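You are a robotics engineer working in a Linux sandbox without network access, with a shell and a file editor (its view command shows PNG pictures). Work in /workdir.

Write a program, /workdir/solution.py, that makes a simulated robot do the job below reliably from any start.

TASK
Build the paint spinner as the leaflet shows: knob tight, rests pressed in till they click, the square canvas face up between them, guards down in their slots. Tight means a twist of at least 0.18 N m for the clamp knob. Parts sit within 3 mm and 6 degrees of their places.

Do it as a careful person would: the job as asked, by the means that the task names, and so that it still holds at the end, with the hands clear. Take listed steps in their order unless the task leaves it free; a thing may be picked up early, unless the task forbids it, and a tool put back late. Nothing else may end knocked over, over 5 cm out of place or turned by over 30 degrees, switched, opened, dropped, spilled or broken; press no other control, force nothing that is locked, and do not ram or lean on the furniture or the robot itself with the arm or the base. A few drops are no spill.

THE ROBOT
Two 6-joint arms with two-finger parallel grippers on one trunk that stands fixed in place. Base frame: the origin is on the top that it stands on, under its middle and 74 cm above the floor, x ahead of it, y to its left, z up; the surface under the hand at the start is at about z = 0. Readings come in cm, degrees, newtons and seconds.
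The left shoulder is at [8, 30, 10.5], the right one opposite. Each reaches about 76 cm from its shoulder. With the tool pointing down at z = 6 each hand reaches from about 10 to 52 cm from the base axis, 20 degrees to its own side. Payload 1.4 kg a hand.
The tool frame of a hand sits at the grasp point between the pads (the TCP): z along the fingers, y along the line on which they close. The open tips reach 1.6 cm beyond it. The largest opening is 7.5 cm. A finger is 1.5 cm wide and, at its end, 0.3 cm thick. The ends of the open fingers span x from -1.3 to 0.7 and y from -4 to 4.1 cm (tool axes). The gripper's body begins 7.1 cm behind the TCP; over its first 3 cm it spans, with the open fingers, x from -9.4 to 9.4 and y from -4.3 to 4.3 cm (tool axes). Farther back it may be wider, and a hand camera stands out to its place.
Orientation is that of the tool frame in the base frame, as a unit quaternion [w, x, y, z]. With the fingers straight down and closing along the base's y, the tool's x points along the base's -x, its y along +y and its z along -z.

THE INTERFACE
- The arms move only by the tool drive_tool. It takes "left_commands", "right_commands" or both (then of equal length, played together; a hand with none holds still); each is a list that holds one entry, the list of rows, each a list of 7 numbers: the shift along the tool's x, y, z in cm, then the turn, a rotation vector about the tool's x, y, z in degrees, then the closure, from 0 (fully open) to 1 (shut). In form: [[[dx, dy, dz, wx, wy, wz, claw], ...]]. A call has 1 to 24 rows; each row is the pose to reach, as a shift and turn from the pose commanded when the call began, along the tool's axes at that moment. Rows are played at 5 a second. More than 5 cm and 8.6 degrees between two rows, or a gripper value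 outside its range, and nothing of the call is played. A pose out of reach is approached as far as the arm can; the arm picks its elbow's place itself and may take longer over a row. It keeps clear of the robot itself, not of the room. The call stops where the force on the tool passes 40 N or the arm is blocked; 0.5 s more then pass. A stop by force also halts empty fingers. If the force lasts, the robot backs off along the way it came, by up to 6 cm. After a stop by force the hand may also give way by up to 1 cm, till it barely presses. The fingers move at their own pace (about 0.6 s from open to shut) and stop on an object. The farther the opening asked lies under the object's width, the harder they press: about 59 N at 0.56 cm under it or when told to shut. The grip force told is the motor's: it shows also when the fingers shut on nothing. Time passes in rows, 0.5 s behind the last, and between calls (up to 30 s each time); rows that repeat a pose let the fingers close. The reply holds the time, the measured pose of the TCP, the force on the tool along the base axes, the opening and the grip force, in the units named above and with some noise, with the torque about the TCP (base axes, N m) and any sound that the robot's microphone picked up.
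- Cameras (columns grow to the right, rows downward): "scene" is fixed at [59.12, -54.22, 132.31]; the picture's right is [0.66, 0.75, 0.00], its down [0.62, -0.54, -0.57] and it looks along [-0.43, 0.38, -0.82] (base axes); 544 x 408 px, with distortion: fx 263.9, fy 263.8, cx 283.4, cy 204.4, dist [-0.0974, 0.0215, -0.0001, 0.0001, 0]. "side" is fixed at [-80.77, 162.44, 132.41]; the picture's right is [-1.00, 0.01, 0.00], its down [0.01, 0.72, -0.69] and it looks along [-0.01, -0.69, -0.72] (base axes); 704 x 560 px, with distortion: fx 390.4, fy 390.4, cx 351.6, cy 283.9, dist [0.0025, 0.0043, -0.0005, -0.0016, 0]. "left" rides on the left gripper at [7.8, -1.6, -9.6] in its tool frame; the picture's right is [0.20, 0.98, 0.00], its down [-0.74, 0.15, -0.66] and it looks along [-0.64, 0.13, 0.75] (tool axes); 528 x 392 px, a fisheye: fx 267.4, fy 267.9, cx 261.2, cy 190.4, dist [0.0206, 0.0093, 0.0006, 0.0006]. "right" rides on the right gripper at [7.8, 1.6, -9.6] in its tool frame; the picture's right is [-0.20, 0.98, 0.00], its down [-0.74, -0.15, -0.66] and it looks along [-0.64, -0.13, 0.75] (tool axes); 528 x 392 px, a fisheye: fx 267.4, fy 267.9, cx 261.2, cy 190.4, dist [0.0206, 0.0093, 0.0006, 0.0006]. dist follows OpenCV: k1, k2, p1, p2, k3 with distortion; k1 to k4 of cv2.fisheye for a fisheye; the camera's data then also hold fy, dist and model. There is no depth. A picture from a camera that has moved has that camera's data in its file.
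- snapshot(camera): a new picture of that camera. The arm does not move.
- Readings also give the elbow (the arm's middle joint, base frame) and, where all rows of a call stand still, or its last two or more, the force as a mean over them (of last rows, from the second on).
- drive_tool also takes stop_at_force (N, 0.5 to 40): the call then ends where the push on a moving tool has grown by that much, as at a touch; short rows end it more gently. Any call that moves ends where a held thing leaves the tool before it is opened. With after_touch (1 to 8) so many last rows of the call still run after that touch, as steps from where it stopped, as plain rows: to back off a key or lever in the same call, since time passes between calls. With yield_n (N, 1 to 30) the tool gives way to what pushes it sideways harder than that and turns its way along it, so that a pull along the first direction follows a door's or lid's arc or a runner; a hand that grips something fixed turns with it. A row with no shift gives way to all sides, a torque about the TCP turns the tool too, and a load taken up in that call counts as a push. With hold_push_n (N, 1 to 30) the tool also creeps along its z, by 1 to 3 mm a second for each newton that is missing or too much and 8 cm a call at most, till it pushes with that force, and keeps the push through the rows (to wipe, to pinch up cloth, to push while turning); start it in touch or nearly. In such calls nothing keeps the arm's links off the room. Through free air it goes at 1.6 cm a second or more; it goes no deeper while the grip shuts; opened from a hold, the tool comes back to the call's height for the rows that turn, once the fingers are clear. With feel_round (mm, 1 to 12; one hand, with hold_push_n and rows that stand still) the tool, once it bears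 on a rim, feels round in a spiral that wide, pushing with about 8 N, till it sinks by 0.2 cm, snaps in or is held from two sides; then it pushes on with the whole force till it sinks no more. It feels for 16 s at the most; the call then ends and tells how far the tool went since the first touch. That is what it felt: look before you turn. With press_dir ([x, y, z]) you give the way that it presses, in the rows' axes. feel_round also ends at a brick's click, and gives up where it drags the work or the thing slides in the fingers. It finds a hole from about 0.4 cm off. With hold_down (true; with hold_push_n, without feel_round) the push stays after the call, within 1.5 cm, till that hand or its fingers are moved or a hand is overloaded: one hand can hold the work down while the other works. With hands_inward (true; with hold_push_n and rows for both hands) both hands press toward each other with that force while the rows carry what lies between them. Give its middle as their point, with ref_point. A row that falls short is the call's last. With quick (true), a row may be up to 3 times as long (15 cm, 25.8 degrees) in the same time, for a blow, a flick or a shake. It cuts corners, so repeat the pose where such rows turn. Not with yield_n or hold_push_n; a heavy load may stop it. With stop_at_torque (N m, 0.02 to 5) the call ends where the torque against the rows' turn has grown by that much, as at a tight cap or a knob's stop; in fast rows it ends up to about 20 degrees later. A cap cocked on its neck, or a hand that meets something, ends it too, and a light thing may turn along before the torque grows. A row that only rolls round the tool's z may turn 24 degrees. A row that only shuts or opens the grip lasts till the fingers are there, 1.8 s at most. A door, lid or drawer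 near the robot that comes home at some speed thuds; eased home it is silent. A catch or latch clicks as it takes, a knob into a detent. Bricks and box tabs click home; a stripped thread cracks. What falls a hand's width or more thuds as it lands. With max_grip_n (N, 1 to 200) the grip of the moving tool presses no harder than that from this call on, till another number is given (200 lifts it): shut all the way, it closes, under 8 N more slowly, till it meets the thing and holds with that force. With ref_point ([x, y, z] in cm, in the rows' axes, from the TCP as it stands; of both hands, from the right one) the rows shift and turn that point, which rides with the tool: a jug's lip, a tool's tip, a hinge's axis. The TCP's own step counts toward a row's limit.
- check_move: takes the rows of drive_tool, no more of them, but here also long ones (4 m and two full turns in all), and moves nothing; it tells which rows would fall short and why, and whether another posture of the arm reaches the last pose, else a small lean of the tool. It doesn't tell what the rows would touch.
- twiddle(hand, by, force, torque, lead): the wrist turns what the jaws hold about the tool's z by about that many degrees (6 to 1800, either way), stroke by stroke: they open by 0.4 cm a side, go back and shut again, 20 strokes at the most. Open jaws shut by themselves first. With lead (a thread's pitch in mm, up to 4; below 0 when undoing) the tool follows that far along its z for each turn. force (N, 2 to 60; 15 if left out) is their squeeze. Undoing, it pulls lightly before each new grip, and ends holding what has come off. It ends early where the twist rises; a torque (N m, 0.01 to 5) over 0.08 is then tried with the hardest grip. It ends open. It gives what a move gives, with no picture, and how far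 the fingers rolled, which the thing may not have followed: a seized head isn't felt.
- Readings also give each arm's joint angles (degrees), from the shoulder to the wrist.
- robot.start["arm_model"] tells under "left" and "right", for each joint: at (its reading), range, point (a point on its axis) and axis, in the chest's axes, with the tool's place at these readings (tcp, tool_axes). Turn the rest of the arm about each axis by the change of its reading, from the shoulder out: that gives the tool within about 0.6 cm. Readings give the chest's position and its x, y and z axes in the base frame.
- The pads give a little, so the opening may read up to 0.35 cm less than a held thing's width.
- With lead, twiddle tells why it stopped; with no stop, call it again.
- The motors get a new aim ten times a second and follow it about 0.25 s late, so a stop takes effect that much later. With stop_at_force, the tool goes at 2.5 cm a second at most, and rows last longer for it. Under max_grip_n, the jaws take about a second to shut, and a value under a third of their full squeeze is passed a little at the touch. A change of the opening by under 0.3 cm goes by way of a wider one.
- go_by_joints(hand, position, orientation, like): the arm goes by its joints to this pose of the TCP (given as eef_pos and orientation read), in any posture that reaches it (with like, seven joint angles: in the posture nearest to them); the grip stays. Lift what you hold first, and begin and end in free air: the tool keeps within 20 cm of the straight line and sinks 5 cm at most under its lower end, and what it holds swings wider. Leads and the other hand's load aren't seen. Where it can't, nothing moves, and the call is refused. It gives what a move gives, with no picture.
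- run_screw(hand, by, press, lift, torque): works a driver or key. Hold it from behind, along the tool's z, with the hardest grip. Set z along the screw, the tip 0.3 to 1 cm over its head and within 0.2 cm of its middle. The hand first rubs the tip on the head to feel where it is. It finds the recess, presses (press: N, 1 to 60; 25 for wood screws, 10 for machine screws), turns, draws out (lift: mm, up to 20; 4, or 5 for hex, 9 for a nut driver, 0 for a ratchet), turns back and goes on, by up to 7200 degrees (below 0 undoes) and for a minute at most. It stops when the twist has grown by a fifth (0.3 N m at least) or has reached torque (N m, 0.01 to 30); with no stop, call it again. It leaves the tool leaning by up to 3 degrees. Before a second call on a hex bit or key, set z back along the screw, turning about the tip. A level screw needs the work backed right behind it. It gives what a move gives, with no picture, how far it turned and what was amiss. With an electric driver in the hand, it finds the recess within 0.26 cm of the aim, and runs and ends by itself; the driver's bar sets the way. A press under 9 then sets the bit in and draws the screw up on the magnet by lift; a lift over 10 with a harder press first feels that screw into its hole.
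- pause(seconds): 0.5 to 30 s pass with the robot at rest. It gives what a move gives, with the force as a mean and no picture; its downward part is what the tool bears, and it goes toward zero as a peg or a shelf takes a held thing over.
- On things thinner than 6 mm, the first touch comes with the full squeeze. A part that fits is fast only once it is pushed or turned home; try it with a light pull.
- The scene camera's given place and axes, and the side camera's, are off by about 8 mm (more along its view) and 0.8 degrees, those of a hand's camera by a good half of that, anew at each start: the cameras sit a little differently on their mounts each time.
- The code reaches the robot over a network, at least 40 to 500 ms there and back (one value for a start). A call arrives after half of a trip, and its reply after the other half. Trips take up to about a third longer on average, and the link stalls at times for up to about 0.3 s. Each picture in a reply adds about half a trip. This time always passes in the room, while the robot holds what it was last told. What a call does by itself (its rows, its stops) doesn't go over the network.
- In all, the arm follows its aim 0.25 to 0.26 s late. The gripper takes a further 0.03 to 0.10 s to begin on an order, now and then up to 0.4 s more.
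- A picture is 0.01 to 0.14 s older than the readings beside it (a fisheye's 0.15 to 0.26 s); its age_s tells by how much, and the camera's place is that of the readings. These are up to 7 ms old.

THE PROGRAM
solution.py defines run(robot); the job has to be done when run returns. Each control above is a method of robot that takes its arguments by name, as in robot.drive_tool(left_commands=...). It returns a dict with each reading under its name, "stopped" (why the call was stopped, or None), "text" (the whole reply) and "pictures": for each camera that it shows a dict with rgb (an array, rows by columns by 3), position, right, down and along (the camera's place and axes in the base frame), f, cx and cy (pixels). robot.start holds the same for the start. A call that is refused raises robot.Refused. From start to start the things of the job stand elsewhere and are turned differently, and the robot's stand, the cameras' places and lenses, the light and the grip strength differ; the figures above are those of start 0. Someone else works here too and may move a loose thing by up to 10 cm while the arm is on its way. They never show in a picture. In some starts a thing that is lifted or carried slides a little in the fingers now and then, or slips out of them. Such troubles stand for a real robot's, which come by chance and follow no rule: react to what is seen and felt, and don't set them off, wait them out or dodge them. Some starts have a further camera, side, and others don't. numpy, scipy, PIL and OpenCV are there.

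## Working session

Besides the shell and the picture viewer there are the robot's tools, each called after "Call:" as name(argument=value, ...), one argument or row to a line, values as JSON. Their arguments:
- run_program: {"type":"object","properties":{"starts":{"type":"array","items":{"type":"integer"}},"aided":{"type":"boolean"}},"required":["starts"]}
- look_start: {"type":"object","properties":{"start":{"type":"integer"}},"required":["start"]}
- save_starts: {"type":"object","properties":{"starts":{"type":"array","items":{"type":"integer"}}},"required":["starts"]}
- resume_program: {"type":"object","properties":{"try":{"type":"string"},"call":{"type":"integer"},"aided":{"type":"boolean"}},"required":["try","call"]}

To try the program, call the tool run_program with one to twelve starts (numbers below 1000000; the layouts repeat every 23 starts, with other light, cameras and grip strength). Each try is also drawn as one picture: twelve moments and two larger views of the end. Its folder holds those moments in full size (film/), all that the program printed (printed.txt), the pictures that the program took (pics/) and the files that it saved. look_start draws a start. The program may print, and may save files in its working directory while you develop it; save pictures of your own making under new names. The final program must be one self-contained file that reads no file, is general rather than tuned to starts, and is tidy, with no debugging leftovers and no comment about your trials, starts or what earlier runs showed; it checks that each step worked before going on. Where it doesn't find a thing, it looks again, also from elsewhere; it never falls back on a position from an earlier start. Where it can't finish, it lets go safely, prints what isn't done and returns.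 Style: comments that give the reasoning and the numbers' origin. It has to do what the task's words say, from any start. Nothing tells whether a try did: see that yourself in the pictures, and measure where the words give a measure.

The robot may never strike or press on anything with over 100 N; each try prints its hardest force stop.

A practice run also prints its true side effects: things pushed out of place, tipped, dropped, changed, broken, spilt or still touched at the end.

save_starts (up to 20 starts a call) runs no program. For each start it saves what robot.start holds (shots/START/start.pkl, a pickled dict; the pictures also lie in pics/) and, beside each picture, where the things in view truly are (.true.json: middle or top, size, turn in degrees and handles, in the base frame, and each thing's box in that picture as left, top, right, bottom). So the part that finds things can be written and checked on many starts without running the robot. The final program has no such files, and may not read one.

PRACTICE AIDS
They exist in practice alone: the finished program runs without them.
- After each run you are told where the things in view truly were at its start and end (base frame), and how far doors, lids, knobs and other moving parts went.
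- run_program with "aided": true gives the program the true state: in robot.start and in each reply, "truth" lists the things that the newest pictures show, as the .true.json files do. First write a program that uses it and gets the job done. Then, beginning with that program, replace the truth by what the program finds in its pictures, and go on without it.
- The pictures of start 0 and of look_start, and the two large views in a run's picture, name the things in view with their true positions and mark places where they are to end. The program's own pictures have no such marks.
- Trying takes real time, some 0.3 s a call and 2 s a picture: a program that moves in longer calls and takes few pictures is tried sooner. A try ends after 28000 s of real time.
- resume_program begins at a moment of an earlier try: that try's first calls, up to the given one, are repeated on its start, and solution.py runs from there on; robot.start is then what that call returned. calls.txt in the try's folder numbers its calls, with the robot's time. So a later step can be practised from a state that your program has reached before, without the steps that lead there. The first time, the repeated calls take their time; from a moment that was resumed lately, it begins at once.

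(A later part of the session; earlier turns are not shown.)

```bash
cd /workdir && ls dev dev/src dev/x && wc -l dev/src/*
```

```text
dev:
S.pkl
a.png
all.py
b.png
ba1.pkl
ba2.pkl
build.py
c.png
collect.py
data
ed.py
fake.py
harness.py
lg.py
lib.py
moves.py
replay.py
rp.py
src
src_old
t1.py
t1.txt
t10.py
t2.py
t3.py
t4.py
t5.py
t6.py
t7.py
t8.py
t9.py
two.sh
x

dev/src:
10_geom.py
20_arm.py
30_view.py
40_parts.py
50_bench.py
60_hands.py
70_build.py

dev/x:
ba1.py
ba2.py
ba3.py
ba4.py
ba5.py
ba6.py
ba7.py
cam0.py
close.py
e1.py
e10.py
e11.py
e2.py
e3.py
e4.py
e5.py
e6.py
e7.py
e8.py
e9.py
fing.py
lib0.py
noclose.py
   229 dev/src/10_geom.py
   318 dev/src/20_arm.py
   266 dev/src/30_view.py
   258 dev/src/40_parts.py
   389 dev/src/50_bench.py
   383 dev/src/60_hands.py
   380 dev/src/70_build.py
  2223 total
```

```bash
cd /workdir && cat dev/src/10_*.py dev/src/20_*.py
```

```text
"""Builds the paint spinner: bearing, spacer, bearing, hub, black arm, orange arm,
knob, four rests, canvas, four guards.

Lengths are in cm, angles in degrees and forces in newtons, in the robot's base frame.
"""
import functools
import itertools

import cv2
import numpy as np
from scipy import ndimage
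from scipy.optimize import least_squares
from scipy.spatial.distance import cdist
from scipy.spatial.transform import Rotation

UP = np.array([0.0, 0.0, 1.0])


class Trouble(Exception):
    """A step did not work; the text says what was seen or felt."""


class Lost(Trouble):
    """A part is not where it was: it has been moved, or has slipped from the fingers."""


class OutOfReach(Trouble):
    """The robot would not go all the way to a pose."""


# ---------------------------------------------------------------- geometry
# A pose is a 4 x 4 matrix. All helpers take stacks of them as well.

def turn(axis, angle):
    """The pose that turns about coordinate axis 0, 1 or 2."""
    a = np.radians(angle)
    pose = np.zeros(np.shape(a) + (4, 4)) + np.eye(4)
    i, j = (axis + 1) % 3, (axis + 2) % 3
    pose[..., i, i] = pose[..., j, j] = np.cos(a)
    pose[..., j, i] = np.sin(a)
    pose[..., i, j] = -np.sin(a)
    return pose


def shift(vector):
    pose = np.zeros(np.shape(vector)[:-1] + (4, 4)) + np.eye(4)
    pose[..., :3, 3] = vector
    return pose


def twist(six):
    """The pose made of a shift and a rotation vector."""
    pose = shift(six[:3])
    pose[:3, :3] = cv2.Rodrigues(np.radians(six[3:]))[0]
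    return pose


def untwist(pose):
    return np.r_[pose[:3, 3], Rotation.from_matrix(pose[:3, :3]).as_rotvec(degrees=True)]


def inverse(pose):
    return np.linalg.inv(pose)


def place(pose, points):
    """Points given in the frame of a pose, in the frame around it."""
    if np.ndim(points) == 1:
        return pose[..., :3, :3] @ np.asarray(points, float) + pose[..., :3, 3]
    return points @ np.swapaxes(pose[..., :3, :3], -1, -2) + pose[..., None, :3, 3]


def norm(vectors):
    return np.linalg.norm(vectors, axis=-1)


def unit(vectors):
    return vectors / (norm(vectors)[..., None] + 1e-12)


def wrap(angle, period=360):
    return (angle + period / 2) % period - period / 2


def heading(vector):
    return np.degrees(np.arctan2(vector[..., 1], vector[..., 0]))


def tilt(pose):
    """How far the z axis of a pose is from straight up."""
    return np.degrees(np.arccos(np.clip(pose[..., 2, 2], -1, 1)))


def upright(point, yaw=0.0):
    return shift(point) @ turn(2, yaw)


def flattened(pose):
    """The upright pose on the bench under a pose."""
    return upright(pose[:3, 3] * [1, 1, 0], heading(pose[:3, 0]))


def between(a, b, share):
    return a @ twist(share * untwist(inverse(a) @ b))


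def grid(*axes):
    """All combinations of the values given, one in each row."""
    return np.stack(np.meshgrid(*axes, indexing="ij"), -1).reshape(-1, len(axes)).astype(float)


def hand_down(yaw, lean=0.0, toward=0.0):
    """The tool pointing down, its camera facing `yaw`, then leant to point `toward`."""
    return turn(2, toward) @ turn(1, -lean) @ turn(2, yaw - toward) @ turn(1, 180)


def solve(residuals, start, rounds=6):
    """Gauss-Newton steps; returns the solution and its information matrix."""
    x = np.array(start, float)
    for _ in range(rounds):
        r = residuals(x)
        jac = np.array([residuals(x + 1e-4 * e) - r for e in np.eye(len(x))]).T / 1e-4
        step = np.linalg.lstsq(jac, -r, rcond=None)[0]
        x += step
        if np.abs(step).max() < 2e-3:
            break
    return x, jac.T @ jac


class Solid:
    """A box or an upright cylinder about the origin of a pose, to be kept clear of."""

    def __init__(self, pose, half, is_round=False):
        self.pose, self.half, self.is_round = pose, np.array(half, float), is_round
        self.inward = inverse(pose)

    @classmethod
    def spanning(cls, low, high, frame=np.eye(4)):
        low, high = np.array(low, float), np.array(high, float)
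        return cls(frame @ shift((low + high) / 2), np.abs(high - low) / 2)

    def distance(self, points):
        p = place(self.inward, points)
        if self.is_round:
            d = np.stack([np.hypot(p[..., 0], p[..., 1]), np.abs(p[..., 2])], -1) - self.half[1:]
        else:
            d = np.abs(p) - self.half
        return norm(np.maximum(d, 0)) + np.minimum(d.max(-1), 0)

    def hides(self, eye, points):
        a = place(self.inward, eye)
        d = place(self.inward, points) - a + 1e-9
        near, far = (-self.half - a) / d, (self.half - a) / d
        enter, leave = np.minimum(near, far).max(-1), np.maximum(near, far).min(-1)
        return (enter < leave) & (enter < 1) & (leave > 0)


# -------------------------------------------------------------- kinematics
# The links are those of robot.start["arm_model"], with its idle third joint left out
# and the left arm's mirrored joints counted in the sense of the right arm's.

SIDE = {"left": 1, "right": -1}
LINKS = np.array([[6, 0, 10.5], [2, 0, 0], [0, 0, 26.404], [24.5, 0, 6], [0, 0, -7.4], [0, 0, 0]])
SHOULDER_Y = 30.0
TCP = np.array([4.4, 0, 16.63])
Q_MIN = np.array([-148, -88, 2, -88, -88, -118.0])
Q_MAX = np.array([148, 118, 175, 88, 88, 118.0])


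def chain(hand, q, link_errors=0.0):
    """The frames of the six joints and, last, that of the tool."""
    links = LINKS + link_errors
    turns = (turn(2, q[..., 0]), turn(1, q[..., 1]), turn(1, q[..., 2] - 90), turn(1, q[..., 3] - 90),
             turn(0, -q[..., 4]), turn(1, 180) @ turn(2, q[..., 5]))
    frames = [shift([0, SHOULDER_Y * SIDE[hand], 0])]
    for link, joint in zip(links, turns):
        frames.append(frames[-1] @ shift(link) @ joint)
    return frames[1:] + [frames[-1] @ shift(TCP)]


def joints_of(hand, pose):
    """The elbow-up joint angles that read as this tool pose; NaN out of reach."""
    wrist = place(pose, -TCP) - LINKS[0] - [0, SHOULDER_Y * SIDE[hand], 0]
    swing = heading(wrist)
    local = turn(2, -swing) @ pose
    sideways = np.degrees(np.arcsin(np.clip(-local[..., 1, 2], -1, 1)))
    pitch = np.arctan2(-local[..., 0, 2], -local[..., 2, 2])
    rolled = turn(1, 180) @ turn(0, sideways) @ turn(1, -np.degrees(pitch)) @ local
    out = norm(wrist[..., :2]) - LINKS[1, 0] - LINKS[4, 2] * np.sin(pitch)
    high = wrist[..., 2] - LINKS[4, 2] * np.cos(pitch)
    upper, fore = norm(LINKS[2]), norm(LINKS[3])
    c = (out ** 2 + high ** 2 - upper ** 2 - fore ** 2) / (2 * upper * fore)
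    bend = np.arccos(np.where(np.abs(c) <= 1, c, np.nan))
    shoulder = np.degrees(np.arctan2(out, high) - np.arctan2(fore * np.sin(bend), upper + fore * c))
    elbow = np.degrees(bend + np.arctan2(LINKS[3, 2], LINKS[3, 0]))
    return np.stack([swing, shoulder, elbow, np.degrees(pitch) + 180 - shoulder - elbow, sideways,
                     heading(rolled[..., :3, 0])], -1)


def sag(q):
    """How far gravity bends each joint beyond its reading: the moments of the links' weights (N m)
    times the joints' give (degrees to the N m), as fitted to hand-camera pictures."""
    upper, fore, wrist = np.radians(np.cumsum(q[..., 1:4], -1) - [0, 13.8, 0]).T
    moments = np.cumsum([1.6 * np.sin(wrist), 5.1 * np.sin(fore), 8.6 * np.sin(upper)], 0)[::-1].T
    return moments * [0.046, 0.04, 0.19] @ np.eye(3, 6, 1)


def room_in_joints(q):
    """Degrees left to the nearest joint stop; negative out of reach."""
    return np.nan_to_num(np.minimum(q - Q_MIN, Q_MAX - q).min(-1), nan=-99)


@functools.lru_cache(maxsize=None)
def hand_balls(hand, opening):
    """The hand as balls (x, y, z, radius) in the tool frame: the two wedge-shaped fingers (their outline
    is FINGER_EDGES) at one or several openings, the gripper's body, the camera and the wrist."""
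    balls = []
    for z in (1.42, 0.7, -0.2, -1.2, -2.4, -3.6, -4.9, -6.2):
        r = np.interp(z, [-7, -4.9, -1.2, 1.4], [1.3, 1.2, 0.4, 0.18])
        back = np.interp(z, [-7, 1.4], [-8.2, -0.75])
        for x in np.linspace(back + r, 0.58 - r, int((0.58 - back) / (0.7 + r)) + 1):
            balls += [(x, s * (width / 2 + r), z, r) for s, width in grid([-1, 1], np.unique(opening))]
    balls += [(x, y, -8.6, 1.6) for x, y in grid([-8, -5.6, -3.2, -0.8], [-2.8, 0, 2.8])]
    y = -1.6 * SIDE[hand]
    balls += [(7.9, y, -9.7, 2.3), (4.6, y / 2, -12.3, 1.5), (1.5, 0, -14, 1.5)]
    balls += [(-4.4, 0, -12, 3.4), (-4.4, 0, -16.6, 4.4)]
    return np.array(balls)


# ------------------------------------------------------------------ an arm

# What is wrong with an arm's readings, as one vector: six joint offsets, a shift of each
# link (the first moves the whole arm) and the shift and turn of the camera on its mount.
# The spreads follow the task's figures: 2 to 6 degrees at the hand, 4 mm at the camera.
OFFSETS, LINK_ERRORS, MOUNT_ERROR = slice(0, 6), slice(6, 24), slice(24, 30)
ERROR_SPREAD = np.r_[0.4, 0.4, 0.6, 3, 2.5, 3, 0.9, 0.9, 0.25, [0.12] * 15, 0.45, 0.3, 0.45, [0.3] * 3]
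# How far each joint trails its command by friction, in the direction that it last went.
FRICTION = np.array([0.1, 0.18, 0.15, 0.42, 0.45, 0.45])
# How far each joint gives way, in degrees to the N m, from its readings while the hand pushes.
GIVE = np.array([0.25, 0.26, 0.25, 2.1, 2.1, 2.1])
FULL_OPEN = 7.5
NO_LOAD = np.zeros((0, 4))


def camera_mount(hand):
    """The hand camera in the tool frame, as the task gives it (right, down, along)."""
    s = SIDE[hand]
    pose = shift([7.82, -1.62 * s, -9.6])
    axes = [[0.2029 * s, -0.7388, -0.6427], [0.9792, 0.153 * s, 0.1332 * s], [0, -0.6564, 0.7544]]
    pose[:3, :3] = Rotation.from_matrix(axes).as_matrix()
    return pose


class Arm:
    """Moves one arm by true poses: its readings are corrected by `errors`."""

    def __init__(self, robot, hand, solids):
        self.robot, self.hand, self.solids = robot, hand, solids
        self.other, self.coarse, self.own_margin = None, [None], 2.3
        self.errors = np.zeros(len(ERROR_SPREAD))
        self.colour_cast = np.zeros(2)
        self.foot = LINKS[0] * [1, 0, 0] + [0, SHOULDER_Y * SIDE[hand], 0]
        self.load = NO_LOAD
        self.is_busy = self.is_adrift = self.heard_click = False
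        self.opening = FULL_OPEN
        self.take_readings(robot.start)
        self.read_mount = inverse(chain(hand, self.q)[-1]) @ pose_of_picture(robot.start["pictures"][hand])
        self.command = self.aim = self.q
        self.last_way = np.zeros(6)
        self.droop = np.zeros(6)

    # Readings and model

    def take_readings(self, reply):
        self.reply = reply
        a, s = reply[self.hand + "_joint angles"], -SIDE[self.hand]
        rough = np.array([s * a[0], a[1], a[3], a[4], s * (a[5] - 90), s * a[6]])
        # The angles come rounded to 0.1 degree; the finer position makes up for that.
        tip = np.array(reply[self.hand + "_eef_pos"])
        self.q = solve(lambda q: np.r_[(q - rough) / 0.03, (chain(self.hand, q)[-1][:3, 3] - tip) / 0.01],
                       rough, 1)[0]
        self.width = reply[self.hand + "_grip_width"]
        self.force = np.array(reply.get(self.hand + "_mean force", reply[self.hand + "_wrist_force"]))
        self.torque = np.array(reply[self.hand + "_wrist_torque"])
        self.heard_click |= "click" in reply["text"]

    def frames(self, q, errors=None):
        e = self.errors if errors is None else errors
        return chain(self.hand, q + e[OFFSETS] + sag(q), e[LINK_ERRORS].reshape(6, 3))

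    def tool(self, q=None):
        return self.frames(self.q if q is None else q)[-1]

    def mount(self, errors=None):
        return camera_mount(self.hand) @ twist((self.errors if errors is None else errors)[MOUNT_ERROR])

    def joints_for(self, pose):
        """The readings at which the tool truly has this pose."""
        back = shift(-self.errors[LINK_ERRORS][:3])
        wanted = joints_of(self.hand, back @ pose)
        q = wanted - self.errors[OFFSETS] - sag(wanted)
        return q + wanted - joints_of(self.hand, back @ self.tool(q))

    def jacobian(self, q, point=(0, 0, 0)):
        """How a point of the tool moves, in cm for a degree of each joint."""
        here = place(self.tool(q), np.array(point))
        return (place(self.tool(q + 0.01 * np.eye(6)), np.array(point)) - here).T / 0.01

    # Keeping clear

    def balls(self, q, opening=None, load=None):
        """Centres and radii of balls that cover upper arm and forearm (12), the fifth joint's motor,
        which stands out 10 cm in front of the wrist (2), then hand and load."""
        f = self.frames(q)
        held = np.vstack([hand_balls(self.hand, max(self.width, self.opening) if opening is None else opening),
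                          self.load if load is None else load])
        upper = np.outer(np.linspace(0.2, 1, 5), LINKS[2])
        fore = np.c_[np.linspace(0, 24.5, 7), np.zeros(7), np.full(7, 6.0)]
        motor = np.array([[4, 0, -3.5], [7.3, 0, -7.4]])
        centres = np.concatenate([place(f[1], upper), place(f[2], fore), place(f[3], motor), place(f[6], held[:, :3])], -2)
        return centres, np.r_[4, 3.6, 3.6, 4.2, 5.5, 5.2, 4.6, 3.6, 3.4, 3.4, 3.8, 4.6, 4, 4.4, held[:, 3]]

    def clearance(self, q, opening=None, load=None, ignore=()):
        """The least distance to the room, the parts, the other arm and the arm's own foot."""
        centres, radii = self.balls(np.nan_to_num(q), opening, load)
        f = self.frames(np.nan_to_num(q))
        # The robot refuses to come within 2 cm of its own foot, shoulder and upper arm. The boxes are
        # fitted to the answers of check_move, by which the large balls are 1 cm too large.
        own = [Solid(shift(self.foot), [1.65, 9.1, 4.3]), Solid(f[0] @ shift([-1.5, 0, -2.5]), [3.9, 2.2, 6.5]),
               Solid(f[1] @ shift(13 * UP), [2.4, 1.5, 15])]
        gaps = np.min([box.distance(centres[..., 11:, :]) for box in own], 0) - (radii - (radii > 1.4))[11:]
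        gaps = gaps.min(-1) - self.own_margin
        middle = centres[..., 12:, :].reshape(-1, 3).mean(0)
        extent = (norm(centres - middle) + radii)[centres[..., 2] - radii < 20].max(initial=0)
        for name, solid in self.solids.items():
            is_near = solid.half.max() > 15 or solid.distance(middle) < extent + 5
            if is_near and not name.startswith(tuple(ignore)):
                gaps = np.minimum(gaps, (solid.distance(centres) - radii).min(-1))
        if "other arm" not in ignore:
            gaps = np.minimum(gaps, self.other.gap_to(centres, radii))
        # With the wrist over the shoulder's axis, the robot may swing the whole arm round.
        wrist = place(turn(2, -q[..., 0]), f[5][..., None, :3, 3] - self.foot)
        return np.where((room_in_joints(q) > 0.7) & (wrist[..., 0, 0] > 10), gaps, -99)

    def gap_to(self, centres, radii, q=None):
        """The distance from this arm, taken as fewer and larger balls, to the other arm's balls."""
        q = self.q if q is None else q
        if self.coarse[0] is not q:
            own, sizes = self.balls(q)
            kept = []
            for i in np.argsort(-sizes):
                if np.all(norm(own[i] - own[kept]) + sizes[i] > np.maximum(sizes[kept], 1.0) + 0.5):
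                    kept.append(i)
            self.coarse = q, own[kept], np.maximum(sizes[kept], 1.0) + 0.5
        _, own, sizes = self.coarse
        gaps = cdist(centres.reshape(-1, 3), own) - sizes
        return (gaps.min(1).reshape(centres.shape[:-1]) - radii).min(-1)

    def hides(self, eye, points):
        """Whether this arm is in the way between the other hand's camera and each point."""
        centres, radii = self.balls(self.q, self.width, NO_LOAD)
        if norm(centres - eye).min() < 3:
            return np.zeros(len(points), bool)
        rays, offsets = unit(points - eye), centres - eye
        along = np.clip(rays @ offsets.T, 0, norm(points - eye)[:, None] - 0.3)
        return (norm(offsets - along[..., None] * rays[:, None]) < radii + 0.3).any(1)

    def find_way(self, goal, opening, margin, attempts=70):
        """Corners of a free way in joint space, from two trees grown toward each other, or None.
        Close to either end the way may be as near to things as that end is."""
        ends = np.array([self.aim, goal])
        end_tips = self.tool(ends)[:, :3, 3]
        end_gaps = np.array([self.clearance(np.clip(self.aim, Q_MIN + 1, Q_MAX - 1)) - 0.4,
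                             self.clearance(goal, opening) - 0.15])

        def free(a, b):
            q = np.clip(np.linspace(a, b, int(np.abs(b - a).max() / 2.5) + 3), Q_MIN + 1, Q_MAX - 1)
            away = norm(self.tool(q)[:, None, :3, 3] - end_tips)
            gaps = self.clearance(q)
            if opening is not None:
                gaps = np.where(away[:, 0] < away[:, 1], gaps, self.clearance(q, opening))
            return np.all(gaps >= np.minimum(margin, (end_gaps + 0.2 * away).min(1)))

        rng = np.random.default_rng(0)
        trees = [[[ends[0]]], [[ends[1]]]]
        if free(*ends):
            return list(ends)
        for attempt in range(attempts):
            via = ends[0] + rng.uniform(-0.1, 1.1) * (ends[1] - ends[0])
            via += rng.normal([0, -8, -4, -10, 0, 0], np.array([5, 8, 8, 12, 10, 15]) * (1 + attempt % 100 / 20))
            if attempt % 4 == 3:
                via = ends[attempt // 4 % 2] + rng.normal([0, -2, -3, -2, 0, 0], 4)
            via = np.clip(via, Q_MIN + 2, Q_MAX - 2)
            found = []
            for tree in trees:
                nearest = min(tree, key=lambda branch: norm(branch[-1] - via))
                for branch in [tree[0]] + [nearest] * (nearest is not tree[0]):
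                    if free(branch[-1], via):
                        tree.append(branch + [via])
                        found.append(branch)
                        break
            if len(found) == 2:
                return found[0] + [via] + found[1][::-1]
        return None

    # Moving

    def send(self, commands, openings=None, **options):
        """Plays joint commands as rows. Returns whether a stop that `options` ask for ended them."""
        openings = np.broadcast_to(self.opening if openings is None else openings, len(commands))
        path = np.vstack([self.command, np.clip(commands, Q_MIN + 0.1, Q_MAX - 0.1)])
        counts = np.ceil(self.rows_needed(path, 4.7, 8.2) / (3 if "quick" in options else 1) + 1e-9).astype(int)
        commands = np.vstack([np.linspace(a, b, count + 1)[1:] for a, b, count in zip(path, path[1:], counts)])
        openings = np.repeat(openings, counts)
        # Twenty rows of 8 degrees stay under the half turn that a rotation vector can hold.
        for first in range(0, len(commands), 20):
            part = commands[first:first + 20]
            self.take_readings(self.robot.drive_tool(**self.rows(part, openings[first:first + 20]), **options))
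            stopped = self.reply["stopped"]
            if stopped:
                self.forget_command()
                if "left the tool" in stopped:
                    raise Lost(stopped)
                if not options.keys() & {"stop_at_force", "stop_at_torque", "feel_round"}:
                    raise Trouble(stopped)
                return True
            if "out of reach" in self.reply["text"]:
                self.forget_command()
                raise OutOfReach(f"the {self.hand} arm falls short of a pose")
        return False

    def rows(self, commands, openings):
        """Joint commands as an argument for drive_tool. The last one becomes the present command."""
        poses = inverse(chain(self.hand, self.command)[-1]) @ chain(self.hand, commands)[-1]
        claws = np.clip(1 - np.array(openings) / FULL_OPEN, 0, 1)
        self.command, self.opening = commands[-1], float(openings[-1])
        return {self.hand + "_commands": [[[*untwist(pose).tolist(), float(claw)] for pose, claw in zip(poses, claws)]]}

    def rows_needed(self, path, step, angle):
        """For each leg of a path, how many rows of `step` cm and `angle` degrees it is long."""
        poses = chain(self.hand, path)[-1]
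        moves = inverse(poses[:-1]) @ poses[1:]
        angles = np.degrees(Rotation.from_matrix(moves[:, :3, :3]).magnitude())
        return np.maximum(norm(moves[:, :3, 3]) / step, angles / angle)

    def forget_command(self):
        """After a stop the robot's command is near the measured pose, but up to 3 degrees off it under load."""
        self.command = self.aim = self.q
        self.last_way = np.zeros(6)
        self.droop = np.zeros(6)
        self.is_adrift = True

    def pushing(self, force):
        """What to add to the joints' commands for the fingertips to push straight down with this force."""
        return -GIVE * force * np.degrees(self.jacobian(self.aim, UP)[2]) / 100

    def follow(self, path, rest=0, openings=None, **options):
        """Goes through joint angles, leading each joint by its friction so that it keeps up."""
        commands = []
        for q in path:
            self.last_way = np.clip(self.last_way + (q - self.aim) / 0.08, -1, 1)
            self.aim = q
            commands.append(q + self.droop + FRICTION * self.last_way)
        return self.send(np.array(commands + commands[-1:] * rest), openings, **options)

    def paced(self, path, step):
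        """Rows along a finely sampled path, at most `step` cm or 7 degrees each, eased at both ends."""
        rows = np.maximum(self.rows_needed(path, step, min(6.8, 4 * step)), np.abs(np.diff(path, axis=0)).max(1) / 10)
        done = np.r_[0, np.cumsum(rows + 1e-9)]
        pace = np.r_[0.35, 0.7, np.ones(max(0, int(np.ceil(done[-1] - 2)))), 0.65, 0.3]
        at = np.cumsum(pace) / pace.sum() * done[-1]
        return np.stack([np.interp(at, done, joint) for joint in path.T], -1)

    def travel(self, goal, opening=None, rest=0, way=None):
        """Goes to joint angles by a free way; slower with a load, so that it keeps its seat.
        The fingers go to their new opening where they have most room."""
        for margin, attempts in ((2.5, 70), (1.2, 150), (0.4, 400)):
            way = way or self.find_way(goal, opening, margin, attempts)
        if not way:
            raise Trouble(f"no free way for the {self.hand} arm")
        rows = self.paced(np.vstack([np.linspace(a, b, 30) for a, b in zip(way, way[1:])]), 2.8 if len(self.load) else 4.0)
        if opening is not None:
            room = self.clearance(rows, tuple(np.linspace(self.width, opening, 5).round(1))).clip(max=2)
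            room = ndimage.minimum_filter1d(room, 4, origin=-2)
            opening = np.where(np.arange(len(rows) + rest) < room.argmax(), self.opening, opening)
        self.follow(rows, rest, opening)

    def straight(self, pose, step=1.0, rest=0, opening=None, **options):
        """Takes the tool to a pose along a line."""
        start = self.tool(self.aim)
        path = self.joints_for(np.array([between(start, pose, s) for s in np.linspace(0, 1, 13)]))
        if room_in_joints(path).min() < -3:
            raise Trouble(f"a straight move leaves the {self.hand} arm's reach")
        return self.follow(self.paced(path, step), rest, opening, **options)

    def settle(self, pose, point=(0, 0, 0), within=0.06, rounds=4):
        """Brings a point of the tool over where it would be at `pose`, going by the readings.
        The three big joints stick and jump on small steps, so the wrist does the last 4 mm."""
        point = np.array(point, float)
        for _ in range(rounds):
            miss = place(pose, point) - place(self.tool(), point)
            if norm(miss[:2]) < within and abs(miss[2]) < 0.3:
                break
            jac, step = self.jacobian(self.q, point), np.zeros(6)
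            if norm(miss[:2]) > 0.4 or abs(miss[2]) > 0.3:
                step[:3] = np.linalg.solve(jac[:, :3], miss)
            else:
                use = jac[:2, 3:5]
                step[3:5] = np.linalg.solve(use.T @ use + 0.004 * np.eye(2), use.T @ miss[:2])
                step[np.abs(step) * norm(jac[:2].T) < 0.03] = 0
            self.accept_position()
            self.follow(np.linspace(self.q, self.q + step, 4)[1:], 2)
        self.accept_position()

    def accept_position(self):
        """In free air, puts what the arm is off its aim down to droop, which later moves make up for.
        After a stop it is put down to the command instead, since only friction parts that from the readings."""
        if self.is_adrift:
            self.command, self.droop, self.is_adrift = self.q + FRICTION * self.last_way, np.zeros(6), False
        else:
            self.droop = np.clip(self.droop + self.aim - self.q, -4, 4)
        self.aim = self.q

    def retreat(self, distance):
        """Draws the hand back along its fingers, as far as reach and room allow."""
        tools = self.tool(self.aim) @ shift(np.outer(np.linspace(0, -distance, 9), UP))
        gaps = self.clearance(self.joints_for(tools), self.opening)
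        last = np.flatnonzero(gaps >= min(gaps[0], 0.3))[-1]
        if last:
            self.straight(tools[last], 0.8, 2)
        self.accept_position()

    def grip(self, opening, force=200):
        self.send(np.array([self.command] * 2), opening, max_grip_n=force)
        return self.width

    def look(self):
        """A picture from this hand. It is 0.2 s old, about the age of the last readings, so its
        joint angles are taken as the mean of those and the ones that come with it."""
        picture = self.robot.snapshot(camera=self.hand)["pictures"][self.hand]
        q = joints_of(self.hand, pose_of_picture(picture) @ inverse(self.read_mount))
        return self.view_of(picture, (q + self.q) / 2 if np.abs(q - self.q).max() < 0.5 else q)

    def view_of(self, picture, q):
        return View(picture, self, q)
```

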